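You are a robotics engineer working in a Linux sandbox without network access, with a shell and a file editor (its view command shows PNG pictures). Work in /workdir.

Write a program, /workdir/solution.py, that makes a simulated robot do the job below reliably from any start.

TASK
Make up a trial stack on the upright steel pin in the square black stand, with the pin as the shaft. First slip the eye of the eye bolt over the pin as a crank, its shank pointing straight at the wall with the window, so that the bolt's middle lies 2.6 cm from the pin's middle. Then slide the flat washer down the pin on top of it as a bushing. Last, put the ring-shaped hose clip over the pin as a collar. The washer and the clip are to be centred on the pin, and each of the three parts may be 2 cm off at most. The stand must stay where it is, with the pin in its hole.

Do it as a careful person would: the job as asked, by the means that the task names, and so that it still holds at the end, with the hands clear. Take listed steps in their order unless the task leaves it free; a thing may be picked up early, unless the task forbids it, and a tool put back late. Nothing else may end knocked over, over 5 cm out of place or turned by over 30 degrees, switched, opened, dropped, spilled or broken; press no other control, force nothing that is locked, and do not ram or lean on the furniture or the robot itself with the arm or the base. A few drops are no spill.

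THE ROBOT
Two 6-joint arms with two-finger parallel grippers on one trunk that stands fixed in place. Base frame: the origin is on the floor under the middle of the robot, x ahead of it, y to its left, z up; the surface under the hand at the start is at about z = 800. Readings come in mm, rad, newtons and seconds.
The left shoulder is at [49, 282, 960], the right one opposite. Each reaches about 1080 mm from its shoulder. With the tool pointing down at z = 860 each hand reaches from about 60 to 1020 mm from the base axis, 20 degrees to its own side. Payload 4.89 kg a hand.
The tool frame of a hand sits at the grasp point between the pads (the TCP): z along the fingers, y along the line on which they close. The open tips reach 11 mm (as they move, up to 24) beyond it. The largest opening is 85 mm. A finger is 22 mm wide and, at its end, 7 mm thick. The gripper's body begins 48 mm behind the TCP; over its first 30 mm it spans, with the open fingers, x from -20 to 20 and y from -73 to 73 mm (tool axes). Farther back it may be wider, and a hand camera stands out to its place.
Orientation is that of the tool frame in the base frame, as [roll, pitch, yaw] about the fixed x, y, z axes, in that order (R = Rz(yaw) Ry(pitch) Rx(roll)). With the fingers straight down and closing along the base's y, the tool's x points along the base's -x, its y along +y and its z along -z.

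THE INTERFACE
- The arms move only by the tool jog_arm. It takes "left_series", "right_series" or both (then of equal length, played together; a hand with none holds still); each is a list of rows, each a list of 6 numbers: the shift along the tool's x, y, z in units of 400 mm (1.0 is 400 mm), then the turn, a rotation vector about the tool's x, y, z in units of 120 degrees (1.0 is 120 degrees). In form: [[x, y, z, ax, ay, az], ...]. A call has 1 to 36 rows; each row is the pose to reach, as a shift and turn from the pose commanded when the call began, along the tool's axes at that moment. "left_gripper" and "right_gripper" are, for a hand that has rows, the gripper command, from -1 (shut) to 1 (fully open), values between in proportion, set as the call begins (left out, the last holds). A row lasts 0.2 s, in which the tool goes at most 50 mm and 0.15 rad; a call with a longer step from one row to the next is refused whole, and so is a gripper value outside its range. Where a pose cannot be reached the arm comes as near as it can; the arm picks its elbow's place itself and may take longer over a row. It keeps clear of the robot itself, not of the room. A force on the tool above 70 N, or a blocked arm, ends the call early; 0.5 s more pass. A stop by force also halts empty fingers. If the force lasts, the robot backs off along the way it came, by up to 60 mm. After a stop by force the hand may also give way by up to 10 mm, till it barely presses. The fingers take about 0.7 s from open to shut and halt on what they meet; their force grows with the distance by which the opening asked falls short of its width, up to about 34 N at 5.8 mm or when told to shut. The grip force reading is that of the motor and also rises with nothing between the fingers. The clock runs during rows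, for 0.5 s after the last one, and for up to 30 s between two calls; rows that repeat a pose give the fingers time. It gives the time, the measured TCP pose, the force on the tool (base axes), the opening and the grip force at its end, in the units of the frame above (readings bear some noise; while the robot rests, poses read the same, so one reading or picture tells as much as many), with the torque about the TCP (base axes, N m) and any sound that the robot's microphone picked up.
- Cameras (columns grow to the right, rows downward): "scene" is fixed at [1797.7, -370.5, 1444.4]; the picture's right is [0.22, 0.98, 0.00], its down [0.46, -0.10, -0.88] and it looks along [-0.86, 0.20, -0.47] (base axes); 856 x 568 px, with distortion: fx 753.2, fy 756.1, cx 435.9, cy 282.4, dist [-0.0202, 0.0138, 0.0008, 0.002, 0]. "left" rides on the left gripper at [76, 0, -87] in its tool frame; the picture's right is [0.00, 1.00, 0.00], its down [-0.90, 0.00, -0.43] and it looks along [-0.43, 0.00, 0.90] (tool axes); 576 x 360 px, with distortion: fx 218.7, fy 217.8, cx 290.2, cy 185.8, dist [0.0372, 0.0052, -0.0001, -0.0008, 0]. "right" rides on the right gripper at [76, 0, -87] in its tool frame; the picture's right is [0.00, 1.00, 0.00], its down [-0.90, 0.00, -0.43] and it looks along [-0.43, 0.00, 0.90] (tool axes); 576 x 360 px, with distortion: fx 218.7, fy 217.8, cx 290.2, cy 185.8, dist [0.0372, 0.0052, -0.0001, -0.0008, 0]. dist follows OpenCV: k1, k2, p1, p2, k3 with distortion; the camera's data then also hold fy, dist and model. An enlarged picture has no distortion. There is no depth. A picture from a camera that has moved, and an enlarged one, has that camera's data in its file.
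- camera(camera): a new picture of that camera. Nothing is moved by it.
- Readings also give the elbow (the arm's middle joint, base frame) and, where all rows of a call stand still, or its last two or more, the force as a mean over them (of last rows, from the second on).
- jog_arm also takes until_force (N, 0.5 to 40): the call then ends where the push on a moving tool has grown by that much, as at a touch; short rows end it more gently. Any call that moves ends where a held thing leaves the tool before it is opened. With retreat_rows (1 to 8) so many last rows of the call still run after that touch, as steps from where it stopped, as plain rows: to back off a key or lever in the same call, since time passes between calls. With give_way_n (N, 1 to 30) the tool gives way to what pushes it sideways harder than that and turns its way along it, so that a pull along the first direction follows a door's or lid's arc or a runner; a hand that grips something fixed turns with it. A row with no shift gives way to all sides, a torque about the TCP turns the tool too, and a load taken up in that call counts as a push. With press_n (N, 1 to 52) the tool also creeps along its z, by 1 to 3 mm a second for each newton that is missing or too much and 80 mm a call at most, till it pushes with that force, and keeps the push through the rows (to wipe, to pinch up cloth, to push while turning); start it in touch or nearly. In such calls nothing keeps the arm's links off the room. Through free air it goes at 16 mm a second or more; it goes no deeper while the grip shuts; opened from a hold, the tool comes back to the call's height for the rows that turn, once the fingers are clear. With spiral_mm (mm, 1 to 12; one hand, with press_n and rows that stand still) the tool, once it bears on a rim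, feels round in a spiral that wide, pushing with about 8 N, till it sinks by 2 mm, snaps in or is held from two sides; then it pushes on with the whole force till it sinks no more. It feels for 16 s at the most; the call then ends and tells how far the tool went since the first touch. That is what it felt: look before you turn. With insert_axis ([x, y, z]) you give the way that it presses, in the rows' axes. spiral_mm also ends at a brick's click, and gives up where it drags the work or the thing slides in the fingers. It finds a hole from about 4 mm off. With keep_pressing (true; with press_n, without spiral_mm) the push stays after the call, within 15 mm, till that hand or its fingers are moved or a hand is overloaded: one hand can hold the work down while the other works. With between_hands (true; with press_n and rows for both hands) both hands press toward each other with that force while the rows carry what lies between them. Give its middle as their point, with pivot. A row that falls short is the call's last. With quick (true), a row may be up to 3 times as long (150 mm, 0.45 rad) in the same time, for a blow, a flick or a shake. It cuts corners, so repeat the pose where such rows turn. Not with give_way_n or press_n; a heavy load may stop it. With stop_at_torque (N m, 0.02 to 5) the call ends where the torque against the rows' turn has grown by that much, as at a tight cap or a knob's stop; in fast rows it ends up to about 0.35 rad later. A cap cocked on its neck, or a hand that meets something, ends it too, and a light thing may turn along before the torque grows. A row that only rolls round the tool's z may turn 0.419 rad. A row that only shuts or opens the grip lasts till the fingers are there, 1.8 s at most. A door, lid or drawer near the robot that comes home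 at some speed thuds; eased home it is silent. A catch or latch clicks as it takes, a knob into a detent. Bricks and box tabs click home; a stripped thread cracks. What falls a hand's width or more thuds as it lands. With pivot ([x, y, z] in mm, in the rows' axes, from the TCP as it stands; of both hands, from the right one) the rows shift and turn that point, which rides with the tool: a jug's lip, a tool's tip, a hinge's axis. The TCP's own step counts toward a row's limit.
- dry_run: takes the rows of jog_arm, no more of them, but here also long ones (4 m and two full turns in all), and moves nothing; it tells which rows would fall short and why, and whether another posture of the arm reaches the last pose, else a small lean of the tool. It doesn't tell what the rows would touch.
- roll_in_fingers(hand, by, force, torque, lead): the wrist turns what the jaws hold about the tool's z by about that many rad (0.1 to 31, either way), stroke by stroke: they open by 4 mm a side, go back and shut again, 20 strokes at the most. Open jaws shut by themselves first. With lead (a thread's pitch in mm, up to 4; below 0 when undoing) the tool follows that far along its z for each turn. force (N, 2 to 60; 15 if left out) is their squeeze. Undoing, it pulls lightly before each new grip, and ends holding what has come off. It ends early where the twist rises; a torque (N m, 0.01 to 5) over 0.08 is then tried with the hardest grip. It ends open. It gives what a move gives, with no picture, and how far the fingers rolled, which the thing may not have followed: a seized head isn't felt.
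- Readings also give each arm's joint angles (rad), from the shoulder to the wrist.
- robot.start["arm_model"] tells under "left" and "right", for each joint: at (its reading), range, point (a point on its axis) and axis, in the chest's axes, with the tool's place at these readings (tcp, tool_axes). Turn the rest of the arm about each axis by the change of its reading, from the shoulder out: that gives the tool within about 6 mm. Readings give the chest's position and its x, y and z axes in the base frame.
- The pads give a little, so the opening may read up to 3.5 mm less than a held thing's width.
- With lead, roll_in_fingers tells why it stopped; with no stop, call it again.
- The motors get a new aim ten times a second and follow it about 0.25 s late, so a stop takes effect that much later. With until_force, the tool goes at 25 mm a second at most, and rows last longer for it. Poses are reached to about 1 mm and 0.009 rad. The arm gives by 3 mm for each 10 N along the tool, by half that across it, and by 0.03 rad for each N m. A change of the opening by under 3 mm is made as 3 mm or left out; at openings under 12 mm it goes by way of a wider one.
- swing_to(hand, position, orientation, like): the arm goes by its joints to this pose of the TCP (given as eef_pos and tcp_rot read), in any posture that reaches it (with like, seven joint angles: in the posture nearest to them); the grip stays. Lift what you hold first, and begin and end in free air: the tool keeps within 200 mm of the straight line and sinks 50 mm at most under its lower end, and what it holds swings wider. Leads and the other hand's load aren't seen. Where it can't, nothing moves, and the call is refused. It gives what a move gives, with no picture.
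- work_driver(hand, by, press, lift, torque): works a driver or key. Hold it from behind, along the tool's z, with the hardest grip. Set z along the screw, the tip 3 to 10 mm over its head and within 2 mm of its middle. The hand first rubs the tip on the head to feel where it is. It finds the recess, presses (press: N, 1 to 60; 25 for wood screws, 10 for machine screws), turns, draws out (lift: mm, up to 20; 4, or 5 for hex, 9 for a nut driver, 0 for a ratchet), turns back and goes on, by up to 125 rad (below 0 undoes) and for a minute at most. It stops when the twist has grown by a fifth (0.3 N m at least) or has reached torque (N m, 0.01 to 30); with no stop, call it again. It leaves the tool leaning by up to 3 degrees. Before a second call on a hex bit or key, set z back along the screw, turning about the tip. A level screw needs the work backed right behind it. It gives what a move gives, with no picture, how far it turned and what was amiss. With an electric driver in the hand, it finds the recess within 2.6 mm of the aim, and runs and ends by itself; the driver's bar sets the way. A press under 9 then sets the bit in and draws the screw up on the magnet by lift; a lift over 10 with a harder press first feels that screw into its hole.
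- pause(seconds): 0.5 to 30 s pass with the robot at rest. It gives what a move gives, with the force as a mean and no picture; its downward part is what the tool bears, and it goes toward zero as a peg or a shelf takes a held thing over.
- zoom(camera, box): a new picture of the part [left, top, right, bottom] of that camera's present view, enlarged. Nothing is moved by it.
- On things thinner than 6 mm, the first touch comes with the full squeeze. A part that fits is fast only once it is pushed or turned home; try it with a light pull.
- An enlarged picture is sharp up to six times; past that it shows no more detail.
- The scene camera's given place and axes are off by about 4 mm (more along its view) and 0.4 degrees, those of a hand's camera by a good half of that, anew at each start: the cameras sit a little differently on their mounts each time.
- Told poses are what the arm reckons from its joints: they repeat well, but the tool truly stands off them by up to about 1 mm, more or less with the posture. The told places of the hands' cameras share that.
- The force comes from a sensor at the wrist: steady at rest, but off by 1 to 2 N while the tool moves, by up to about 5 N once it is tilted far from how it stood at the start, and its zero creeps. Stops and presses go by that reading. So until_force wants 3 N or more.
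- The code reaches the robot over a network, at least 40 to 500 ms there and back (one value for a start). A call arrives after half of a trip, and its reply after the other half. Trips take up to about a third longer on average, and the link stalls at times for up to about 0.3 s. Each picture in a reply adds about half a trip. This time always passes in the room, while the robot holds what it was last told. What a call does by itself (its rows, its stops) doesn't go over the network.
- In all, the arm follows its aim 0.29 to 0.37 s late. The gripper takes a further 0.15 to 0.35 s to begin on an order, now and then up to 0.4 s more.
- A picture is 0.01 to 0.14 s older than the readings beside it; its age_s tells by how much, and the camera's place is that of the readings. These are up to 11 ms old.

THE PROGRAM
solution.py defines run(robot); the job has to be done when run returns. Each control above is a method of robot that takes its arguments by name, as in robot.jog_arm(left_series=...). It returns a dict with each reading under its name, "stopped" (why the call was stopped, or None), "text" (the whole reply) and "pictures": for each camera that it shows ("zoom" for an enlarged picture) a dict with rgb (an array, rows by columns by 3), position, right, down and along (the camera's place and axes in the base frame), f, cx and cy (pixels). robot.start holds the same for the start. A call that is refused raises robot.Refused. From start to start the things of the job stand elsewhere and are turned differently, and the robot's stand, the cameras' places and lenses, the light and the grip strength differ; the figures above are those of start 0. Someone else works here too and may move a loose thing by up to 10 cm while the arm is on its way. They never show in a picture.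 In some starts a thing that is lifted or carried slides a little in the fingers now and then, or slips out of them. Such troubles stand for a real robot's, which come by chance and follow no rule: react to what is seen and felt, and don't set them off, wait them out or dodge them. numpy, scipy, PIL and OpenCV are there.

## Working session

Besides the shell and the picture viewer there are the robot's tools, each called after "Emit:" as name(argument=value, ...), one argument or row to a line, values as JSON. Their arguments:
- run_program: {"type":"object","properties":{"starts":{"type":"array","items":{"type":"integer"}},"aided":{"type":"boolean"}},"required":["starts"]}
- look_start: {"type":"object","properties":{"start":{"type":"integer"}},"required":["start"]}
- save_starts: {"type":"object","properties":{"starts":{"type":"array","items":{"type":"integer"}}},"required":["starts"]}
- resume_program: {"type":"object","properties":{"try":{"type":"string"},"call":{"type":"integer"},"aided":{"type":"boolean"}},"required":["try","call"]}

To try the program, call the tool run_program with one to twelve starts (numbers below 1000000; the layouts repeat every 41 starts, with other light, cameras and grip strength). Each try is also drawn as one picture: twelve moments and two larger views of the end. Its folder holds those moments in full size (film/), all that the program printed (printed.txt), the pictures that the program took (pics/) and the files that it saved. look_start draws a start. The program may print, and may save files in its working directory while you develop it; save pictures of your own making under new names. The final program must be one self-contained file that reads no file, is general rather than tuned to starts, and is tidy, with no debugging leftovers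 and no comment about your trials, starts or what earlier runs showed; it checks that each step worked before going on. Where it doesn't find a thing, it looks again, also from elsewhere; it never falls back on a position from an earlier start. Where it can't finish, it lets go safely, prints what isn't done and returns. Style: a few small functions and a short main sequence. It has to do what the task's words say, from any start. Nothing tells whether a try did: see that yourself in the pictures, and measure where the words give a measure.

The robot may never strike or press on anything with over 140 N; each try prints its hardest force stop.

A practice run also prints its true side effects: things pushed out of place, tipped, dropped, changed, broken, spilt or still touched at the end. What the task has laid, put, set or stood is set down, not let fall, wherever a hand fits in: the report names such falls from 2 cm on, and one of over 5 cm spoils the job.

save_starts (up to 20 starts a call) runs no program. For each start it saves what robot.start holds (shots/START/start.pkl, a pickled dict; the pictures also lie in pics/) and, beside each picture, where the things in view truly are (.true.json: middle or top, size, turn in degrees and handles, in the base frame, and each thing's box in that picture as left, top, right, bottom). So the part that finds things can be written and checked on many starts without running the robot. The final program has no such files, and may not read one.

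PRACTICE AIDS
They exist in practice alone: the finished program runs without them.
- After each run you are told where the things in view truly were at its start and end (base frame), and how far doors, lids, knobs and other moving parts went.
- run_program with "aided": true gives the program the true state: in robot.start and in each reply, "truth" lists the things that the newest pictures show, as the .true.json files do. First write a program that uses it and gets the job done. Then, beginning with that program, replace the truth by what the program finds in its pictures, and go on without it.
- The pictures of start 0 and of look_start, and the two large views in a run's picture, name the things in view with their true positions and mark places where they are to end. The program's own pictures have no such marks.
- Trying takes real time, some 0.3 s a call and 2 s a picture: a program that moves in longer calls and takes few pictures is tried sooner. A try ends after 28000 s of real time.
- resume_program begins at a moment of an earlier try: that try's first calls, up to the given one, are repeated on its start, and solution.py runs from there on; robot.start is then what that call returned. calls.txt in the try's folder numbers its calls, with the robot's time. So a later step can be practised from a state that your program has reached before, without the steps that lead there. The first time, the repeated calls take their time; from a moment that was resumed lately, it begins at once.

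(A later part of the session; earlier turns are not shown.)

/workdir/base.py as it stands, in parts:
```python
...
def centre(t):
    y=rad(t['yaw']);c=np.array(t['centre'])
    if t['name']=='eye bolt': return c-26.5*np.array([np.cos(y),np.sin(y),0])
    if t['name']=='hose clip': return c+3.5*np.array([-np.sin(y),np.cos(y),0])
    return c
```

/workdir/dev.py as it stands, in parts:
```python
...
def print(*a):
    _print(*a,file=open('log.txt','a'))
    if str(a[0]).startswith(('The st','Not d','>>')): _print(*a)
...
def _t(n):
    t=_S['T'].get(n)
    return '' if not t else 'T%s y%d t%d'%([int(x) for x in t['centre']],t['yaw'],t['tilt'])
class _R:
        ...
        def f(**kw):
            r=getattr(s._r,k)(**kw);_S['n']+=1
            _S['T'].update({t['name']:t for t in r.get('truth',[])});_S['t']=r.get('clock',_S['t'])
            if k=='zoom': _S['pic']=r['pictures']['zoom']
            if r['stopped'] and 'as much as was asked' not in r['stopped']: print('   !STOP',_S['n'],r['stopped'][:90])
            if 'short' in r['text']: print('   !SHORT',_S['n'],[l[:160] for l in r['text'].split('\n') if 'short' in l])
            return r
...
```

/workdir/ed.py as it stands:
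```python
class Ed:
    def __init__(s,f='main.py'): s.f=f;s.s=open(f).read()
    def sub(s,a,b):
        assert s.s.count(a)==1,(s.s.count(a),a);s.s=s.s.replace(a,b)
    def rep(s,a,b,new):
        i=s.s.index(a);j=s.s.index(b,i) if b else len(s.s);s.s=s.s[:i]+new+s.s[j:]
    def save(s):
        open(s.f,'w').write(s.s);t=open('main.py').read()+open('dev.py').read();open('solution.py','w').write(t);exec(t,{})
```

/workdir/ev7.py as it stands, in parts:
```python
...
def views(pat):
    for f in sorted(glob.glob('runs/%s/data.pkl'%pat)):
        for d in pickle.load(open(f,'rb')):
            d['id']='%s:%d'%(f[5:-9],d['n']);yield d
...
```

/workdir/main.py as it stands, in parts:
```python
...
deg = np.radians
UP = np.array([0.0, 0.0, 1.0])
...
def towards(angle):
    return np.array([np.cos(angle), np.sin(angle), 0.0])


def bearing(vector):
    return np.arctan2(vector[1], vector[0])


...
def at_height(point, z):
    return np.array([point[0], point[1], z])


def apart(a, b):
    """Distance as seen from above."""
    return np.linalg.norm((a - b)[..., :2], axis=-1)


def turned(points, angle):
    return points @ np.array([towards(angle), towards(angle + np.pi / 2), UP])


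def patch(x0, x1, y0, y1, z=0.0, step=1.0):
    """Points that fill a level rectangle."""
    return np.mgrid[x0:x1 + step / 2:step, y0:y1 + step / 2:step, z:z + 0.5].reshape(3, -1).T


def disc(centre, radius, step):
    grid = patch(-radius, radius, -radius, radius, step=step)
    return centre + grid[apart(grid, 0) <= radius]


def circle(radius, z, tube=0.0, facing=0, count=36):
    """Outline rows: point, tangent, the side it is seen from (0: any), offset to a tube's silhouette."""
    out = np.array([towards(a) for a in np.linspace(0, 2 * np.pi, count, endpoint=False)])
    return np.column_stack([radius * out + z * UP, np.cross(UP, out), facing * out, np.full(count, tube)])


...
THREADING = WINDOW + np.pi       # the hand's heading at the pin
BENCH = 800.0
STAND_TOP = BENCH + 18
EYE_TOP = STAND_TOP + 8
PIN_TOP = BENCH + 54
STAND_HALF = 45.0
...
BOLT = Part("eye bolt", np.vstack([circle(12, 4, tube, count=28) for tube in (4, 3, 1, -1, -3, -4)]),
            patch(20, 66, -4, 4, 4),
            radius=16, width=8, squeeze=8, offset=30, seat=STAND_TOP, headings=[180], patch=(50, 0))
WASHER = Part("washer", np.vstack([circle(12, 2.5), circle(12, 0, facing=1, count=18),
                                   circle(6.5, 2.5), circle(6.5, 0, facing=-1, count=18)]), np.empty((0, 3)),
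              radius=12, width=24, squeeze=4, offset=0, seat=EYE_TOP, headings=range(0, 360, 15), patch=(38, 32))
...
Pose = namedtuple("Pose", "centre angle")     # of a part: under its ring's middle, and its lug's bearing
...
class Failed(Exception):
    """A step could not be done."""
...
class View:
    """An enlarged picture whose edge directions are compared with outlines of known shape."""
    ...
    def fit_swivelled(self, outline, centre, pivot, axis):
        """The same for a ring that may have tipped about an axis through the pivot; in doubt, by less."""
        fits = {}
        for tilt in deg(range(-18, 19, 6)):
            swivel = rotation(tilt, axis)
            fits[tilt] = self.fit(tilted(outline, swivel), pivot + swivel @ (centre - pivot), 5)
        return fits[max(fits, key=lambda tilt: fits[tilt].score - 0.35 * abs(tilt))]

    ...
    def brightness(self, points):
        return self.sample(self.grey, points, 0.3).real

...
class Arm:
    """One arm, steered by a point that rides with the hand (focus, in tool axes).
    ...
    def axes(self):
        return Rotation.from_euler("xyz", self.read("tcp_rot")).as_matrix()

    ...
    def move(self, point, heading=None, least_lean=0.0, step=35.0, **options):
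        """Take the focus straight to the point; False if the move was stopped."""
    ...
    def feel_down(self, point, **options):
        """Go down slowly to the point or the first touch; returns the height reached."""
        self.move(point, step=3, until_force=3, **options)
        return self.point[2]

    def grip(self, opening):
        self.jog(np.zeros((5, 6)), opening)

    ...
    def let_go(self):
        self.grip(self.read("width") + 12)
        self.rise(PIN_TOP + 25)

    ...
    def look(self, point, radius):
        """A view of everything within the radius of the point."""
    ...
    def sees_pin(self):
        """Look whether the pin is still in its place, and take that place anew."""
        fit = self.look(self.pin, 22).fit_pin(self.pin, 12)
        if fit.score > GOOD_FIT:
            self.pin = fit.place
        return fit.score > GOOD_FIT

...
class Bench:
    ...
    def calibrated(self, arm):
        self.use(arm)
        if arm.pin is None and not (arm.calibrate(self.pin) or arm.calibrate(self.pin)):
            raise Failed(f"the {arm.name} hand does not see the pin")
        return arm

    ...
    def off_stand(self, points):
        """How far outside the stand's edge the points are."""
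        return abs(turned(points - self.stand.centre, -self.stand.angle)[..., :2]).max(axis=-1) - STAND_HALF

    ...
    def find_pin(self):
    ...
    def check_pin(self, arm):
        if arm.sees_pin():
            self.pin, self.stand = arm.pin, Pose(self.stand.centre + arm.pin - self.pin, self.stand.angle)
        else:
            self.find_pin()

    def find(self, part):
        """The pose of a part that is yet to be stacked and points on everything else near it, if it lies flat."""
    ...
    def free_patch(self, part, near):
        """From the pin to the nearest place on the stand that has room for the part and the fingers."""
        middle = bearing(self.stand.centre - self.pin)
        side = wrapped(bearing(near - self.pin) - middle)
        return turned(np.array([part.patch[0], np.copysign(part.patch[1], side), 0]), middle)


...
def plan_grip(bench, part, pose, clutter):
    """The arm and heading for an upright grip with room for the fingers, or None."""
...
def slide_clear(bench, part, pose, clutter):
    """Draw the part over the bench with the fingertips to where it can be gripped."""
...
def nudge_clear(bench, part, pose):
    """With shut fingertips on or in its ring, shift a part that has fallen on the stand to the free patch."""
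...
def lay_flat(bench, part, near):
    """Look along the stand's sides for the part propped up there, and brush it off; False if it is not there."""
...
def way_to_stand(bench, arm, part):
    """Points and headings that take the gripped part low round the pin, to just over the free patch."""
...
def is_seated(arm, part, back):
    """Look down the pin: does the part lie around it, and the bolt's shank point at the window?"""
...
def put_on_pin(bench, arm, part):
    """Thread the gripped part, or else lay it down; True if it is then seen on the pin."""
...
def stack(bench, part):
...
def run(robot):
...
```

```bash
cd /workdir && cat > e_.py <<'E'
from ed import Ed
e=Ed()
e.rep('    def check_pin','    def find(self','''    def check_pin(self, arm, back):
        """Look down on the pin with the hand that far back; if it has gone, find it anew and return False."""
        arm.focus = Arm.TIP
        arm.move(arm.pin + 25 * UP - back * towards(THREADING), THREADING, opening=85)
        if not arm.sees_pin():
            self.find_pin()
            return False
        self.pin, self.stand = arm.pin, Pose(self.stand.centre + arm.pin - self.pin, self.stand.angle)
        return True

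''')
e.sub('''    def ground(self''','''    def sides(self, near):
        """The bearings of the stand's four sides, the nearest first."""
        sides = self.stand.angle + deg([0, 90, 180, 270])
        return sorted(sides, key=lambda side: towards(side) @ (self.stand.centre - near))

    def ground(self''')
e.sub('(self.off_stand(places) < 10))]','(self.off_stand(places) < 20))]')
e.sub('''        stand = self.stand.centre + turned(patch(*[-STAND_HALF, STAND_HALF] * 2, step=3), self.stand.angle)
        return cKDTree(np.vstack([seen, stand])[:, :2])''','''        stand = disc(self.stand.centre, 2 * STAND_HALF, 1)
        return cKDTree(np.vstack([seen, stand[self.off_stand(stand) < -2]])[:, :2])''')
e.sub('''    foot = at_height(bench.stand.centre, BENCH)
    for side in sorted(bench.stand.angle + deg([0, 90, 180, 270]), key=lambda side: towards(side) @ (foot - near)):
        wall = foot + STAND_HALF * towards(side)
''','''    for side in bench.sides(near):
        wall = at_height(bench.stand.centre + STAND_HALF * towards(side), BENCH)
''')
e.sub('''            if arm.feel_down(behind) < behind[2] + 1:
                arm.move(behind + (2 * part.radius + 25) * towards(facing), side, step=4)
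''','''            if arm.feel_down(behind) < EYE_TOP + 3:
                arm.move(arm.point + 2 * UP)
                arm.move(arm.point + (2 * part.radius + 25) * towards(facing), side, step=4)
''')
e.sub('towards(facing), STAND_TOP + 2)','towards(facing), STAND_TOP)')
e.rep('def way_to_stand','def carry','''def way_to_stand(bench, arm, part):
    """Points and headings that take the gripped part to just over the free patch: low, and square across the edge."""
    start, heading, z = arm.point, bearing(arm.axes[:, 0]), STAND_TOP + 16
    end = arm.pin + bench.free_patch(part, start)
    if start[2] > STAND_TOP - 9:
        way = [(start, heading), (end, heading), (end, THREADING)]
        z = PIN_TOP + 10 if part is BOLT else z
    else:
        out = towards(bench.sides(start)[0])
        clear = bench.stand.centre @ out + STAND_HALF + 33 + part.offset      # from here on it can be turned
        away, gate = (point + max(0, clear - point @ out) * out for point in (start, end))
        way = [(start, heading), (away, heading), (gate, THREADING), (end, THREADING)]
    return [(at_height(point, z), heading) for point, heading in way]


''')
e.sub('''def is_seated(arm, part, back):
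    """Look down the pin: does the part lie around it, and the bolt's shank point at the window?"""
    arm.focus = Arm.TIP
    arm.move(arm.pin + 25 * UP - back * towards(THREADING), THREADING, opening=85)
    if not arm.sees_pin():
        return False
''','''def is_seated(arm, part):
    """Seen down the pin: does the part lie around it, and the bolt's shank point at the window?"""
''')
e.rep('''    bench.last_seen[part.name] = arm.point
    arm.let_go()
    if not balked''','def stack','''    bench.last_seen[part.name], at_pin = arm.point, not balked and apart(arm.point, arm.pin) < 20
    arm.let_go()
    return any(bench.check_pin(bench.calibrated(arm), back) and at_pin and is_seated(arm, part) for back in (70, 85))


''')
e.sub('for _ in range(12):','for _ in range(20):')
e.save()
E
python3 e_.py; cat > ev11.py <<'E'
from ev7 import *
R={0:[],1:[]}
for d in views('01[2-7]*'):
    if d['who']=='is_seated' and d['part']=='washer' and '014_start15' not in d['id']:
        v=View(d['pic'],d['P'],d['shift']);f=v.fit_swivelled(WASHER.ring,d['P'],d['P'],d['axes'][:,1]);T=np.array(d['T']['washer']['centre'])
        on=int(apart(T,d['P'])<5)
        R[on].append((round(float((v.brightness(f.place+circle(7.7,2)[:,:3])<np.percentile(v.grey,20)).mean()),2),round(float(f.score),2),d['id']))
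print(len(R[0]),sorted(R[0])[:6]);print(len(R[1]),sorted(R[1])[-6:],sorted(r[1] for r in R[1])[:5])
E
python3 ev11.py
```

```text
98 [(0.47, 0.66, '015_start3:109'), (0.47, 0.66, '016_start3:139'), (0.47, 0.68, '017_start44:209'), (0.47, 0.74, '015_start13:143'), (0.47, 0.78, '015_start10:144'), (0.5, 0.61, '017_start59:209')]
31 [(0.0, 0.72, '015_start10:244'), (0.0, 0.72, '015_start3:165'), (0.0, 0.73, '013_start9:97'), (0.0, 0.74, '015_start11:216'), (0.0, 0.76, '013_start7:97'), (0.0, 0.78, '014_start18:142')] [0.4, 0.51, 0.52, 0.57, 0.62]
```

```bash
cd /workdir && cat > e_.py <<'E'
from ed import Ed
e=Ed()
e.sub("way = [(start, heading), (away, heading), (gate","way = [(away, heading), (gate")
e.save()
E
python3 e_.py; cp main.py main_v3.py
```

```text
(no output)
```

Emit:
run_program(
  starts=[41,42,43,45,47,48,49,51,52,54,56,60],
  aided=true,
)

```text
start 41: the program ran to its end; ended at 280 s after 159 calls; force stops 0; side effects: none; picture: runs/019_start41/film.png
truly, at the start (base frame, mm): eye bolt middle [1055.0, -153.0, 804.0], turned -90.0 degrees; white bench top [945.0, -250.0, 800.0], turned -90.0 degrees; washer middle [702.0, -206.0, 801.0], turned 73.0 degrees; hose clip middle [1007.0, 34.0, 806.0], turned -89.0 degrees; pin stand middle [863.0, -61.0, 809.0], turned -135.0 degrees; dowel pin middle [863.0, -24.0, 829.0], turned -135.0 degrees
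truly, at the end (base frame, mm): eye bolt middle [862.0, -51.0, 822.0], turned -90.0 degrees; white bench top [945.0, -250.0, 800.0], turned -90.0 degrees; washer middle [862.0, -24.0, 827.0], turned 59.0 degrees; hose clip middle [863.0, -19.0, 828.0], turned 180.0 degrees
truly, parts that move: bench scale tare button slides from 0 (shut) to 2 (open) mm: -0 at the start, -0 to -0 on the way, -0 at the end
The stack is made up.

start 42: the program ran to its end; ended at 249 s after 142 calls; force stops 0; side effects: none; picture: runs/019_start42/film.png
truly, at the start (base frame, mm): eye bolt middle [1009.0, -25.0, 804.0], turned -90.0 degrees; white bench top [845.0, -200.0, 800.0], turned -90.0 degrees; washer middle [583.0, -102.0, 801.0], turned 6.0 degrees; hose clip middle [851.0, 179.0, 806.0], turned -74.0 degrees; dowel pin middle [763.0, 26.0, 829.0], turned -135.0 degrees; pin stand middle [763.0, -11.0, 809.0], turned -135.0 degrees; red test lead middle [1046.0, 394.0, 803.0]
truly, at the end (base frame, mm): eye bolt middle [763.0, -2.0, 822.0], turned -90.0 degrees; white bench top [845.0, -200.0, 800.0], turned -90.0 degrees; washer middle [763.0, 25.0, 827.0], turned 80.0 degrees; hose clip middle [764.0, 31.0, 828.0], turned 178.0 degrees
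The stack is made up.

start 43: the program ran to its end; ended at 348 s after 224 calls; force stops 0; side effects: none; picture: runs/019_start43/film.png
truly, at the start (base frame, mm): eye bolt middle [840.0, -173.0, 804.0], turned -90.0 degrees; white bench top [845.0, -200.0, 800.0], turned -90.0 degrees; washer middle [681.0, -116.0, 801.0], turned 69.0 degrees; hose clip middle [1003.0, 90.0, 806.0], turned -92.0 degrees; dowel pin middle [763.0, 26.0, 829.0], turned -135.0 degrees; pin stand middle [763.0, -11.0, 809.0], turned -135.0 degrees
truly, at the end (base frame, mm): eye bolt middle [763.0, 0.0, 822.0], turned -90.0 degrees; white bench top [845.0, -200.0, 800.0], turned -90.0 degrees; washer middle [762.0, 26.0, 827.0], turned 142.0 degrees; hose clip middle [765.0, 31.0, 828.0], turned 179.0 degrees
truly, parts that move: bench scale tare button slides from 0 (shut) to 2 (open) mm: -0 at the start, -0 to -0 on the way, -0 at the end
The stack is made up.

start 45: the program ran to its end; ended at 215 s after 130 calls; force stops 0; side effects: none; picture: runs/019_start45/film.png
truly, at the start (base frame, mm): eye bolt middle [852.0, -202.0, 804.0], turned -90.0 degrees; white bench top [895.0, -200.0, 800.0], turned -90.0 degrees; washer middle [688.0, -79.0, 801.0], turned -172.0 degrees; hose clip middle [1026.0, 35.0, 806.0], turned -152.0 degrees; dowel pin middle [813.0, 26.0, 829.0], turned -135.0 degrees; pin stand middle [813.0, -11.0, 809.0], turned -135.0 degrees
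truly, at the end (base frame, mm): eye bolt middle [814.0, -1.0, 822.0], turned -90.0 degrees; white bench top [895.0, -200.0, 800.0], turned -90.0 degrees; washer middle [814.0, 26.0, 827.0], turned -171.0 degrees; hose clip middle [815.0, 29.0, 828.0], turned 171.0 degrees
truly, parts that move: bench scale tare button slides from 0 (shut) to 2 (open) mm: -0 at the start, -0 to -0 on the way, -0 at the end
The stack is made up.

start 47: the program ran to its end; ended at 209 s after 138 calls; force stops 0; side effects: none; picture: runs/019_start47/film.png
truly, at the start (base frame, mm): eye bolt middle [917.0, -201.0, 804.0], turned -90.0 degrees; white bench top [945.0, -200.0, 800.0], turned -90.0 degrees; washer middle [954.0, -250.0, 801.0], turned -50.0 degrees; hose clip middle [993.0, 166.0, 806.0], turned -19.0 degrees
truly, at the end (base frame, mm): eye bolt middle [863.0, -1.0, 822.0], turned -90.0 degrees; white bench top [945.0, -200.0, 800.0], turned -90.0 degrees; washer middle [863.0, 26.0, 827.0], turned -35.0 degrees; hose clip middle [864.0, 20.0, 829.0], turned 0.0 degrees
truly, parts that move: bench scale tare button slides from 0 (shut) to 2 (open) mm: -0 at the start, -0 to -0 on the way, -0 at the end
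The stack is made up.

start 48: the program ran to its end; ended at 243 s after 150 calls; force stops 0; side effects: none; picture: runs/019_start48/film.png
truly, at the start (base frame, mm): eye bolt middle [1015.0, -116.0, 804.0], turned -90.0 degrees; white bench top [945.0, -150.0, 800.0], turned -90.0 degrees; washer middle [696.0, 58.0, 801.0], turned -83.0 degrees; hose clip middle [985.0, 117.0, 806.0], turned 168.0 degrees
truly, at the end (base frame, mm): eye bolt middle [863.0, 49.0, 822.0], turned -91.0 degrees; white bench top [945.0, -150.0, 800.0], turned -90.0 degrees; washer middle [863.0, 75.0, 827.0], turned -83.0 degrees; hose clip middle [865.0, 81.0, 828.0], turned 178.0 degrees
The stack is made up.

start 49: the program ran to its end; ended at 323 s after 158 calls; force stops 0; side effects: none; picture: runs/019_start49/film.png
truly, at the start (base frame, mm): eye bolt middle [956.0, -91.0, 804.0], turned -90.0 degrees; white bench top [895.0, -250.0, 800.0], turned -90.0 degrees; washer middle [690.0, -136.0, 801.0], turned 91.0 degrees; hose clip middle [1011.0, 53.0, 806.0], turned -166.0 degrees; pin stand middle [813.0, -61.0, 809.0], turned -135.0 degrees; dowel pin middle [813.0, -24.0, 829.0], turned -135.0 degrees; usb stick middle [1040.0, -250.0, 804.0], turned -94.0 degrees; usb stick middle [1045.0, -355.0, 804.0], turned -87.0 degrees
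truly, at the end (base frame, mm): eye bolt middle [813.0, -51.0, 822.0], turned -90.0 degrees; white bench top [895.0, -250.0, 800.0], turned -90.0 degrees; washer middle [814.0, -25.0, 827.0], turned 92.0 degrees; hose clip middle [815.0, -20.0, 828.0], turned 173.0 degrees
truly, parts that move: pendant stop key slides from 0 (shut) to 2 (open) mm: -0 at the start, -0 to -0 on the way, -0 at the end
The stack is made up.

start 51: the program ran to its end; ended at 216 s after 124 calls; force stops 0; side effects: none; picture: runs/019_start51/film.png
truly, at the start (base frame, mm): eye bolt middle [928.0, -146.0, 804.0], turned -90.0 degrees; white bench top [895.0, -200.0, 800.0], turned -90.0 degrees; washer middle [634.0, -34.0, 801.0], turned -88.0 degrees; hose clip middle [850.0, 106.0, 806.0], turned -23.0 degrees; dowel pin middle [813.0, 26.0, 829.0], turned -135.0 degrees; pin stand middle [813.0, -11.0, 809.0], turned -135.0 degrees
truly, at the end (base frame, mm): eye bolt middle [813.0, -1.0, 822.0], turned -90.0 degrees; white bench top [895.0, -200.0, 800.0], turned -90.0 degrees; washer middle [813.0, 25.0, 827.0], turned -164.0 degrees; hose clip middle [813.0, 21.0, 829.0], turned 0.0 degrees
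The stack is made up.

start 52: the program ran to its end; ended at 207 s after 125 calls; force stops 0; side effects: none; picture: runs/019_start52/film.png
truly, at the start (base frame, mm): eye bolt middle [864.0, -181.0, 804.0], turned -90.0 degrees; white bench top [845.0, -200.0, 800.0], turned -90.0 degrees; washer middle [636.0, 9.0, 801.0], turned 70.0 degrees; hose clip middle [977.0, 110.0, 806.0], turned -58.0 degrees; dowel pin middle [763.0, 26.0, 829.0], turned -135.0 degrees; pin stand middle [763.0, -11.0, 809.0], turned -135.0 degrees
truly, at the end (base frame, mm): eye bolt middle [763.0, -2.0, 822.0], turned -90.0 degrees; white bench top [845.0, -200.0, 800.0], turned -90.0 degrees; washer middle [763.0, 25.0, 827.0], turned 71.0 degrees; hose clip middle [763.0, 21.0, 829.0], turned 2.0 degrees
The stack is made up.

start 54: the program ran to its end; ended at 232 s after 144 calls; force stops 0; side effects: none; picture: runs/019_start54/film.png
truly, at the start (base frame, mm): eye bolt middle [996.0, -252.0, 804.0], turned -90.0 degrees; white bench top [895.0, -250.0, 800.0], turned -90.0 degrees; washer middle [678.0, -186.0, 801.0], turned 37.0 degrees; hose clip middle [968.0, 5.0, 806.0], turned 23.0 degrees; dowel pin middle [813.0, -24.0, 829.0], turned -135.0 degrees
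truly, at the end (base frame, mm): eye bolt middle [813.0, -52.0, 822.0], turned -90.0 degrees; white bench top [895.0, -250.0, 800.0], turned -90.0 degrees; washer middle [813.0, -25.0, 827.0], turned 38.0 degrees; hose clip middle [818.0, -30.0, 829.0], turned 11.0 degrees
truly, parts that move: bench scale tare button slides from 0 (shut) to 2 (open) mm: -0 at the start, -0 to -0 on the way, -0 at the end; copier power key slides from 0 (shut) to 2 (open) mm: -0 at the start, -0 to -0 on the way, -0 at the end; copier copy key slides from 0 (shut) to 2 (open) mm: -0 at the start, -0 to -0 on the way, -0 at the end
The stack is made up.

start 56: the program ran to its end; ended at 212 s after 131 calls; force stops 0; side effects: none; picture: runs/019_start56/film.png
truly, at the start (base frame, mm): eye bolt middle [902.0, -291.0, 804.0], turned -90.0 degrees; white bench top [895.0, -250.0, 800.0], turned -90.0 degrees; washer middle [720.0, -167.0, 801.0], turned -163.0 degrees; hose clip middle [947.0, 15.0, 806.0], turned -92.0 degrees; pin stand middle [813.0, -61.0, 809.0], turned -135.0 degrees; dowel pin middle [813.0, -24.0, 829.0], turned -135.0 degrees
truly, at the end (base frame, mm): eye bolt middle [813.0, -51.0, 822.0], turned -90.0 degrees; white bench top [895.0, -250.0, 800.0], turned -90.0 degrees; washer middle [814.0, -25.0, 827.0], turned -164.0 degrees; hose clip middle [813.0, -21.0, 828.0], turned -172.0 degrees
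truly, parts that move: bench scale tare button slides from 0 (shut) to 2 (open) mm: -0 at the start, -0 to -0 on the way, -0 at the end
The stack is made up.

start 60: the program ran to its end; ended at 465 s after 270 calls; force stops 0; side effects: none; picture: runs/019_start60/film.png
truly, at the start (base frame, mm): eye bolt middle [1044.0, -96.0, 804.0], turned -90.0 degrees; white bench top [895.0, -200.0, 800.0], turned -90.0 degrees; washer middle [696.0, -57.0, 801.0], turned -98.0 degrees; hose clip middle [954.0, 157.0, 806.0], turned -66.0 degrees; dowel pin middle [813.0, 26.0, 829.0], turned -135.0 degrees; pin stand middle [813.0, -11.0, 809.0], turned -135.0 degrees
truly, at the end (base frame, mm): eye bolt middle [812.0, -2.0, 822.0], turned -90.0 degrees; white bench top [895.0, -200.0, 800.0], turned -90.0 degrees; washer middle [813.0, 26.0, 827.0], turned -100.0 degrees; hose clip middle [815.0, 20.0, 829.0], turned 1.0 degrees
The stack is made up.
```

```bash
cd /workdir && for d in runs/019_*; do echo "$d $(grep -c 'left the tool' $d/log.txt) lost; $(grep -cE 'thread False' $d/log.txt) thrF; $(grep -c 'pick_up False' $d/log.txt) pickF; $(grep -c 'pick_up True' $d/log.txt) pickT; $(grep -c 'slide_clear' $d/log.txt) slides; $(grep -c SHORT $d/log.txt) short; $(grep -c 'aim False' $d/log.txt) aimF; $(grep -c 'calibrate.*False' $d/log.txt) calF; $(tail -1 $d/log.txt)"; done; grep -h -B1 -A1 -E "SHORT|aim False|calibrate.*False|pick_up False" runs/019*/log.txt | sed -E 's/ +/ /g' | cut -c1-190 | head -40
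```

```text
runs/019_start41 1 lost; 0 thrF; 0 pickF; 4 pickT; 2 slides; 0 short; 0 aimF; 0 calF; cpu 16
runs/019_start42 0 lost; 0 thrF; 0 pickF; 3 pickT; 1 slides; 0 short; 0 aimF; 0 calF; cpu 24
runs/019_start43 2 lost; 2 thrF; 1 pickF; 6 pickT; 1 slides; 0 short; 0 aimF; 0 calF; cpu 25
runs/019_start45 0 lost; 0 thrF; 0 pickF; 3 pickT; 1 slides; 0 short; 0 aimF; 0 calF; cpu 13
runs/019_start47 0 lost; 0 thrF; 0 pickF; 3 pickT; 1 slides; 0 short; 0 aimF; 2 calF; cpu 13
runs/019_start48 0 lost; 0 thrF; 0 pickF; 3 pickT; 3 slides; 0 short; 0 aimF; 0 calF; cpu 21
runs/019_start49 0 lost; 0 thrF; 1 pickF; 3 pickT; 2 slides; 0 short; 0 aimF; 0 calF; cpu 20
runs/019_start51 0 lost; 0 thrF; 0 pickF; 3 pickT; 0 slides; 0 short; 0 aimF; 0 calF; cpu 16
runs/019_start52 0 lost; 0 thrF; 0 pickF; 3 pickT; 1 slides; 0 short; 0 aimF; 0 calF; cpu 13
runs/019_start54 0 lost; 0 thrF; 0 pickF; 3 pickT; 2 slides; 0 short; 0 aimF; 0 calF; cpu 16
runs/019_start56 0 lost; 0 thrF; 0 pickF; 3 pickT; 1 slides; 0 short; 0 aimF; 0 calF; cpu 13
runs/019_start60 6 lost; 0 thrF; 1 pickF; 9 pickT; 2 slides; 0 short; 0 aimF; 0 calF; cpu 31
 85 find washer [ 681.2 -116.3 800. ] 0 0.79 T[681, -116, 801] y69 t0
 88 pick_up False right [ 681.3 -116.8 827.9] w54.5 g0.1 0.02 T[658, -70, 801] y71 t0
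 95 find washer [638.7 -32.6 800. ] 0 0.93 0.82 T[639, -32, 801] y71 t0
--
 11 calibrate right False None 0.69 0.01 
 16 calibrate right False None 0.72 0.01 
 23 calibrate right True [862. 26.4 854. ] 0.71 0.81 0.75 
--
 33 find eye bolt [ 892.8 -139.5 800. ] 305 0.72 T[908, -162, 804] y-52 t0
 36 pick_up False right [ 892.9 -139.4 828.4] w37.5 g0.0 0.01 T[902, -261, 804] y-72 t0
 43 find eye bolt [ 893.7 -235.4 800. ] 286 0.64 0.71 T[902, -261, 804] y-72 t0
--
 47 find eye bolt [ 875.9 -104.1 800. ] 323 0.68 T[896, -121, 804] y-35 t0
 50 pick_up False right [ 875.6 -104. 828.9] w38.5 g0.1 0.02 T[856, -180, 804] y-43 t0
 57 find eye bolt [ 830.1 -173.1 800. ] 310 0.60 0.60 T[846, -194, 804] y-49 t0
```

View /workdir/runs/019_start54/film.png

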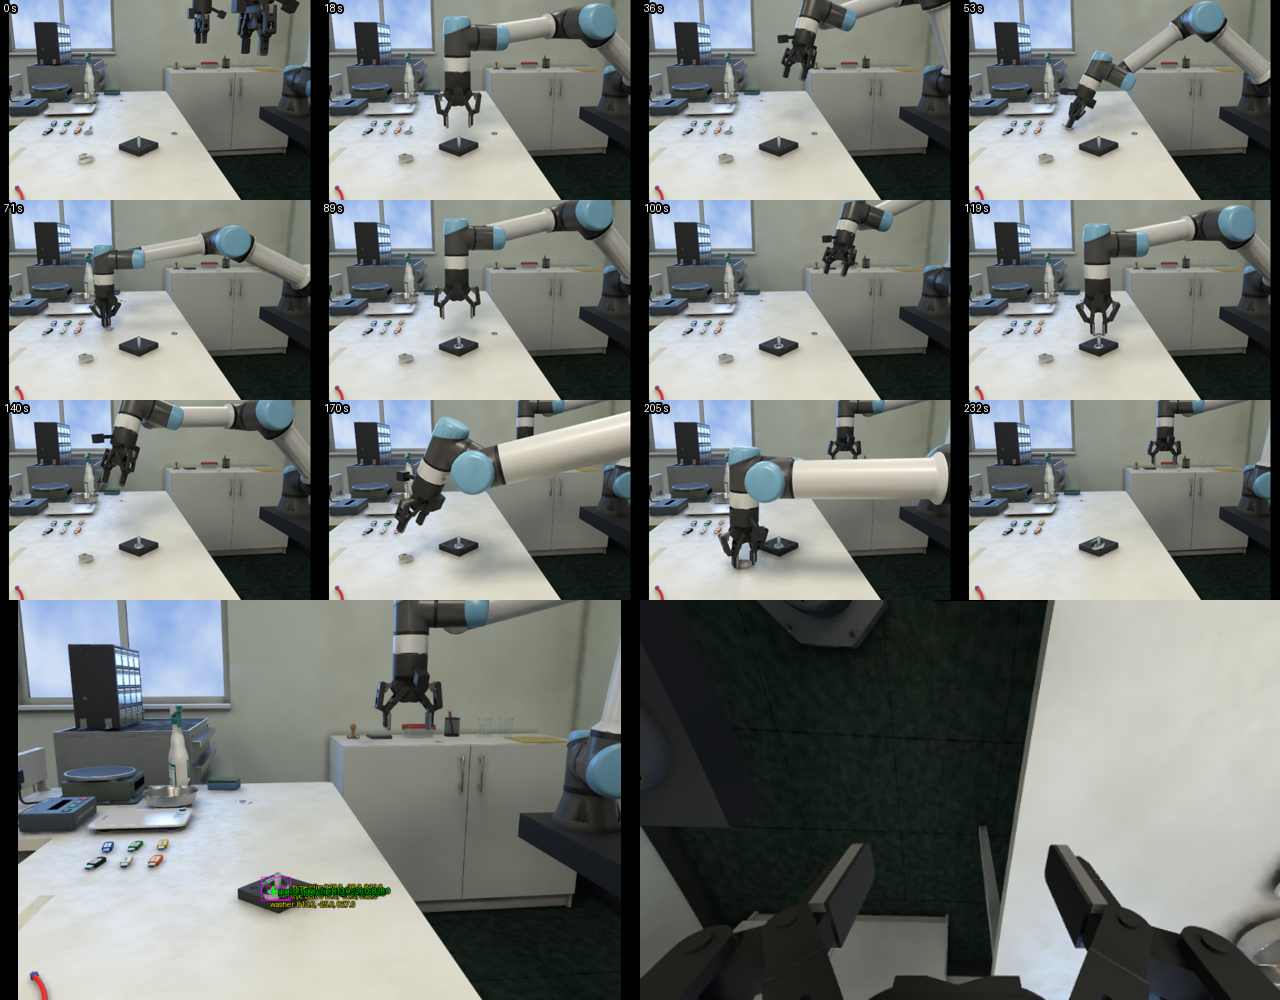

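```bash
cd /workdir && cat > e_.py <<'E'
from ed import Ed
e=Ed()
e.sub('''def pick_up(arm''','''def locate(bench, part):
    """The part's pose and the clutter around it; a part propped up on the stand is laid flat first."""
    for _ in range(4):
        near = bench.last_seen.get(part.name, bench.pin)
        pose, clutter = bench.find(part)
        flat = pose and (pose.centre[2] > BENCH or bench.off_stand(pose.centre) > part.radius - 3)
        if flat or not lay_flat(bench, part, near):
            break
    if not pose:
        raise Failed(f"the {part.name} is not to be seen")
    return pose, clutter


# ---------------------------------------------------------------- stacking

PLAN_GRIP
def pick_up(arm''')
i=e.s.index('def plan_grip');j=e.s.index('def slide_goal');pg=e.s[i:j];e.s=e.s[:i]+e.s[j:]
e.sub('PLAN_GRIP\n',pg)
e.sub('- the steps\n','- getting a part to where it can be gripped\n')
e.rep('def stack','def run(','''def stack(bench, part):
    """Put one part on the pin, starting over whenever it has been moved, missed or lost."""
    misses = 0
    for _ in range(20):
        pose, clutter = locate(bench, part)
        arm, heading = plan_grip(bench, part, pose, clutter)
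        if not arm or misses == 2:
            misses = 0
            if pose.centre[2] > BENCH:
                nudge_clear(bench, part, pose)
            else:
                slide_clear(bench, part, pose, clutter)
        elif not pick_up(bench.calibrated(arm), part, pose, heading):
            misses += 1
        elif put_on_pin(bench, arm, part):
            return
    raise Failed(f"the {part.name} could not be put on the pin")


''')
e.sub('''[1:] if plans else None
''','''[1:] if plans else (None, None)
''')
e.sub('with room for the fingers, or None."""','with room for the fingers, if there is one."""')
e.save()
E
python3 e_.py; python3 -m pyflakes main.py 2>&1 | head; awk 'length>120' main.py; wc -l main.py; sed -n '/^class Bench/,/^def slide_goal/p' main.py
```

```text
python3.13: No module named pyflakes
750 main.py
class Bench:
    """Both arms and what has been seen so far."""

    def __init__(self, robot):
        self.arms = [Arm(robot, "right"), Arm(robot, "left")]      # the one in use comes first
        self.stand = self.pin = None
        self.waiting, self.last_seen = list(PARTS), {}

    def use(self, arm):
        if arm is not self.arms[0]:
            self.arms.reverse()
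        self.arms[1].park()
        return arm

    def nearest(self, point):
        return min(self.arms, key=lambda arm: apart(point, arm.base))

    def calibrated(self, arm):
        self.use(arm)
        if arm.pin is None and not (arm.calibrate(self.pin) or arm.calibrate(self.pin)):
            raise Failed(f"the {arm.name} hand does not see the pin")
        return arm

    def scan(self, near, radius):
        """Views from above, first of one place and then of all the bench around it."""
        for spot in [at_height(near, BENCH)] + sorted(SEARCH_SPOTS, key=lambda spot: apart(spot, near)):
            arm = self.use(min(self.arms, key=lambda arm: max(apart(spot, arm.base), 1020)))
            yield spot, arm.look_down_on(spot, radius)

    def off_stand(self, points):
        """How far outside the stand's edge the points are."""
        return abs(turned(points - self.stand.centre, -self.stand.angle)[..., :2]).max(axis=-1) - STAND_HALF

    def sides(self, near):
        """The bearings of the stand's four sides, the nearest first."""
        sides = self.stand.angle + deg([0, 90, 180, 270])
        return sorted(sides, key=lambda side: towards(side) @ (self.stand.centre - near))

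    def ground(self, points):
        """The points let down on the bench or the stand."""
        return np.c_[points[:, :2], np.where(self.off_stand(points) < 0, STAND_TOP, BENCH)]

    def find_pin(self):
        for spot, view in self.scan(np.mean(SEARCH_SPOTS, axis=0), 190):
            stand, arm = view.find_stand(spot), self.arms[0]
            stand = stand and (view := arm.look_down_on(stand.centre, 110)).find_stand(stand.centre)
            if not stand:
                continue
            shaft = patch(-3, 3, -3, 3) + np.linspace(0, (STAND_TOP - PIN_TOP) * UP, 8)[:, None]
            tops = at_height(stand.centre, PIN_TOP) + turned(STAND_HOLES, stand.angle)
            for top in sorted(tops, key=lambda top: -view.brightness(top + shaft).mean()):
                if arm.calibrate(top):
                    self.pin, self.stand = arm.pin, Pose(stand.centre + arm.pin - top, stand.angle)
                    self.arms[1].pin = None
                    return
        raise Failed("the stand with the pin is not to be seen")

    def check_pin(self, arm, back):
        """Look down on the pin with the hand that far back; if it has gone, find it anew and return False."""
        arm.focus = Arm.TIP
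        arm.move(arm.pin + 25 * UP - back * towards(THREADING), THREADING, opening=85)
        if not arm.sees_pin():
            self.find_pin()
            return False
        self.pin, self.stand = arm.pin, Pose(self.stand.centre + arm.pin - self.pin, self.stand.angle)
        return True

    def find(self, part):
        """The pose of a part that is yet to be stacked and points on everything else near it, if it lies flat."""
        for spot, view in self.scan(self.last_seen.get(part.name, self.pin), 135):
            arm, places = self.arms[0], self.ground(disc(spot, 220, 1.5))
            off_pin = places[apart(places, self.pin) > 24]
            for other in self.waiting[1:]:
                if (fit := next(view.fits(other.ring, off_pin))).score > GOOD_FIT:
                    self.last_seen[other.name] = fit.place
            for fit in islice(view.fits(part.ring, places if part is BOLT else off_pin), 5):
                if pose := fit.score > FAINT_FIT and arm.inspect(part, fit.place):
                    if apart(pose.centre, spot) > 60:
                        view = arm.look_down_on(pose.centre, 135)
                        pose = arm.inspect(part, pose.centre) or pose
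                    self.last_seen[part.name] = pose.centre
                    return pose, self.clutter(view, part, pose)
        return None, None

    def clutter(self, view, part, pose):
        if pose.centre[2] > BENCH:
            return cKDTree((disc(self.pin, 16, 2) if part is BOLT else footprint(BOLT, Pose(self.pin, WINDOW)))[:, :2])
        places = disc(pose.centre, 280, 1.5)
        places = places[view.sample(view.busy, places, 1).real > 0.3]
        own = cKDTree(footprint(part, pose)[:, :2]).query(places[:, :2])[0] < 4 + part.radius / 2
        seen = places[~(own | self.arms[0].hides(places) | (self.off_stand(places) < 20))]
        stand = disc(self.stand.centre, 2 * STAND_HALF, 1)
        return cKDTree(np.vstack([seen, stand[self.off_stand(stand) < -2]])[:, :2])

    def free_patch(self, part, near):
        """From the pin to the nearest place on the stand that has room for the part and the fingers."""
        middle = bearing(self.stand.centre - self.pin)
        side = wrapped(bearing(near - self.pin) - middle)
        return turned(np.array([part.patch[0], np.copysign(part.patch[1], side), 0]), middle)


def footprint(part, pose):
    return np.vstack([disc(pose.centre, part.radius, 2), pose.centre + turned(part.lug, pose.angle)])


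def clearance(clutter, points):
    return clutter.query(points[:, :2])[0].min()


# ---------------------------------------------------------------- getting a part to where it can be gripped

def slide_goal(bench, arm, part, pose, clutter, beyond):
```

```bash
cd /workdir && cp main.py main_v4.py && cat > inj.py <<'E'

# ======== dev: forced loss of the part near the pin, to test the recovery
_carry=carry;_done=[];_rng=np.random.default_rng()
def carry(arm,part,way):
    if sys._getframe(1).f_code.co_name=='thread' and _done.count(part.name)<(0 if part is BOLT else 2):
        u=_rng.uniform(.62,.93) if part is WASHER else _rng.uniform(.3,.72) if part.name in _done else _rng.choice([-1,0,.15])
        _done.append(part.name)
        if u>=0: _carry(arm,part,[way[0],(way[0][0]*(1-u)+way[1][0]*u,way[0][1])])
        arm.grip(part.width+9);arm.grip(part.width-part.squeeze);arm.look(arm.pin,80)
        print('>> drop',part.name,'%.2f'%u,arm.pin[:2],_t(part.name))
        return False
    return _carry(arm,part,way)
E
cat main.py dev.py inj.py > solution.py
```

```text
(no output)
```

Emit:
run_program(
  starts=[85,88,89,92,97,98],
  aided=true,
)

```text
start 85: the program ran to its end; ended at 615 s after 318 calls; force stops 0; side effects: none; picture: runs/020_start85/film.png
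truly, at the start (base frame, mm): eye bolt middle [798.0, -224.0, 804.0], turned -90.0 degrees; white bench top [845.0, -200.0, 800.0], turned -90.0 degrees; washer middle [615.0, -60.0, 801.0], turned 63.0 degrees; hose clip middle [894.0, 182.0, 806.0], turned -53.0 degrees; dowel pin middle [763.0, 26.0, 829.0], turned -135.0 degrees; pin stand middle [763.0, -11.0, 809.0], turned -135.0 degrees
truly, at the end (base frame, mm): eye bolt middle [764.0, 0.0, 822.0], turned -92.0 degrees; white bench top [845.0, -200.0, 800.0], turned -90.0 degrees; washer middle [765.0, 28.0, 827.0], turned -93.0 degrees; hose clip middle [766.0, 23.0, 829.0], turned 2.0 degrees
truly, parts that move: bench scale tare button slides from 0 (shut) to 2 (open) mm: -0 at the start, -0 to -0 on the way, -0 at the end; copier power key slides from 0 (shut) to 2 (open) mm: -0 at the start, -0 to -0 on the way, -0 at the end
>> drop washer 0.71 [761.4  24.7] T[739, -8, 819] y-131 t180
>> drop washer 0.66 [761.8  23.4] T[746, 9, 824] y128 t158
>> drop hose clip 0.15 [764.7  26.8] T[800, 2, 824] y-3 t0
>> drop hose clip 0.55 [763.7  27. ] T[783, 4, 830] y0 t14
The stack is made up.

start 88: the program ran to its end; ended at 582 s after 279 calls; force stops 0; side effects: none; picture: runs/020_start88/film.png
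truly, at the start (base frame, mm): eye bolt middle [917.0, -201.0, 804.0], turned -90.0 degrees; white bench top [945.0, -200.0, 800.0], turned -90.0 degrees; washer middle [954.0, -250.0, 801.0], turned -50.0 degrees; hose clip middle [993.0, 166.0, 806.0], turned -19.0 degrees; dowel pin middle [863.0, 26.0, 829.0], turned -135.0 degrees
truly, at the end (base frame, mm): eye bolt middle [864.0, -2.0, 822.0], turned -89.0 degrees; white bench top [945.0, -200.0, 800.0], turned -90.0 degrees; washer middle [895.0, -13.0, 819.0], turned -37.0 degrees; hose clip middle [993.0, 166.0, 806.0], turned -19.0 degrees
truly, parts that move: bench scale tare button slides from 0 (shut) to 2 (open) mm: -0 at the start, -0 to -0 on the way, -0 at the end
>> drop washer 0.63 [865.1  25.7] T[876, 10, 825] y-38 t27
Not done: washer, hose clip (the washer could not be put on the pin).

start 89: the program ran to its end; ended at 1177 s after 549 calls; force stops 0; side effects: hose clip was let fall 4 cm into its place; picture: runs/020_start89/film.png
truly, at the start (base frame, mm): eye bolt middle [1015.0, -116.0, 804.0], turned -90.0 degrees; white bench top [945.0, -150.0, 800.0], turned -90.0 degrees; washer middle [696.0, 58.0, 801.0], turned -83.0 degrees; hose clip middle [985.0, 117.0, 806.0], turned 168.0 degrees; dowel pin middle [863.0, 76.0, 829.0], turned -135.0 degrees; pin stand middle [863.0, 39.0, 809.0], turned -135.0 degrees
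truly, at the end (base frame, mm): eye bolt middle [856.0, 55.0, 822.0], turned -81.0 degrees; white bench top [945.0, -150.0, 800.0], turned -90.0 degrees; washer middle [851.0, 80.0, 827.0], turned 163.0 degrees; hose clip middle [889.0, 54.0, 824.0], turned -171.0 degrees
truly, parts that move: bench scale tare button slides from 0 (shut) to 2 (open) mm: -0 at the start, -0 to -0 on the way, -0 at the end
>> drop washer 0.86 [863.3  75.7] T[842, 57, 819] y-21 t180
>> drop washer 0.75 [864.7  69. ] T[841, 49, 819] y60 t180
>> drop hose clip 0.15 [865.9  70.8] T[905, 34, 824] y167 t0
>> drop hose clip 0.33 [859.   84.3] T[889, 54, 824] y-171 t0
Not done: hose clip (the hose clip could not be put on the pin).

start 92: the program ran to its end; ended at 544 s after 288 calls; force stops 0; side effects: none; picture: runs/020_start92/film.png
truly, at the start (base frame, mm): eye bolt middle [928.0, -146.0, 804.0], turned -90.0 degrees; white bench top [895.0, -200.0, 800.0], turned -90.0 degrees; washer middle [634.0, -34.0, 801.0], turned -88.0 degrees; hose clip middle [850.0, 106.0, 806.0], turned -23.0 degrees; dowel pin middle [813.0, 26.0, 829.0], turned -135.0 degrees; pin stand middle [813.0, -11.0, 809.0], turned -135.0 degrees; usb stick middle [1045.0, -305.0, 804.0], turned -87.0 degrees; usb stick middle [1040.0, -200.0, 804.0], turned -94.0 degrees
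truly, at the end (base frame, mm): eye bolt middle [812.0, 2.0, 822.0], turned -91.0 degrees; white bench top [895.0, -200.0, 800.0], turned -90.0 degrees; washer middle [812.0, 27.0, 827.0], turned -110.0 degrees; hose clip middle [818.0, 22.0, 829.0], turned 3.0 degrees
truly, parts that move: bench scale tare button slides from 0 (shut) to 2 (open) mm: -0 at the start, -0 to -0 on the way, -0 at the end
>> drop washer 0.86 [813.2  27.1] T[794, 5, 819] y8 t180
>> drop washer 0.85 [811.6  25.1] T[780, 11, 819] y173 t0
>> drop hose clip 0.15 [812.2  26.8] T[847, -2, 824] y3 t0
>> drop hose clip 0.37 [813.2  27.9] T[839, 1, 827] y2 t12
The stack is made up.

start 97: the program ran to its end; ended at 460 s after 306 calls; force stops 0; side effects: none; picture: runs/020_start97/film.png
truly, at the start (base frame, mm): eye bolt middle [902.0, -291.0, 804.0], turned -90.0 degrees; white bench top [895.0, -250.0, 800.0], turned -90.0 degrees; washer middle [720.0, -167.0, 801.0], turned -163.0 degrees; hose clip middle [947.0, 15.0, 806.0], turned -92.0 degrees; dowel pin middle [813.0, -24.0, 829.0], turned -135.0 degrees; pin stand middle [813.0, -61.0, 809.0], turned -135.0 degrees
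truly, at the end (base frame, mm): eye bolt middle [812.0, -50.0, 822.0], turned -90.0 degrees; white bench top [895.0, -250.0, 800.0], turned -90.0 degrees; washer middle [812.0, -24.0, 827.0], turned -142.0 degrees; hose clip middle [819.0, -31.0, 830.0], turned 21.0 degrees
truly, parts that move: bench scale tare button slides from 0 (shut) to 2 (open) mm: -0 at the start, -0 to -0 on the way, -0 at the end
>> drop washer 0.78 [814.9 -23.9] T[795, -47, 819] y69 t180
>> drop washer 0.72 [814.6 -24.3] T[793, -49, 819] y-38 t0
>> drop hose clip 0.15 [811.6 -24.3] T[847, -59, 824] y-177 t0
>> drop hose clip 0.67 [813.3 -24.1] T[919, -47, 806] y101 t0
The stack is made up.

start 98: the program ran to its end; ended at 735 s after 411 calls; force stops 0; side effects: none; picture: runs/020_start98/film.png
truly, at the start (base frame, mm): eye bolt middle [974.0, -202.0, 804.0], turned -90.0 degrees; white bench top [945.0, -200.0, 800.0], turned -90.0 degrees; washer middle [764.0, -199.0, 801.0], turned 179.0 degrees; hose clip middle [981.0, 159.0, 806.0], turned -42.0 degrees
truly, at the end (base frame, mm): eye bolt middle [865.0, -2.0, 822.0], turned -92.0 degrees; white bench top [945.0, -200.0, 800.0], turned -90.0 degrees; washer middle [865.0, 25.0, 827.0], turned 80.0 degrees; hose clip middle [906.0, -14.0, 824.0], turned 8.0 degrees
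truly, parts that move: bench scale tare button slides from 0 (shut) to 2 (open) mm: -0 at the start, -0 to -0 on the way, -0 at the end
>> drop washer 0.65 [862.8  26.4] T[849, 11, 824] y-165 t25
>> drop washer 0.79 [863.1  22.5] T[840, 7, 819] y7 t180
>> drop hose clip -1.00 [864.7  25.5] T[907, -14, 824] y7 t0
Not done: hose clip (the hose clip could not be put on the pin).
```

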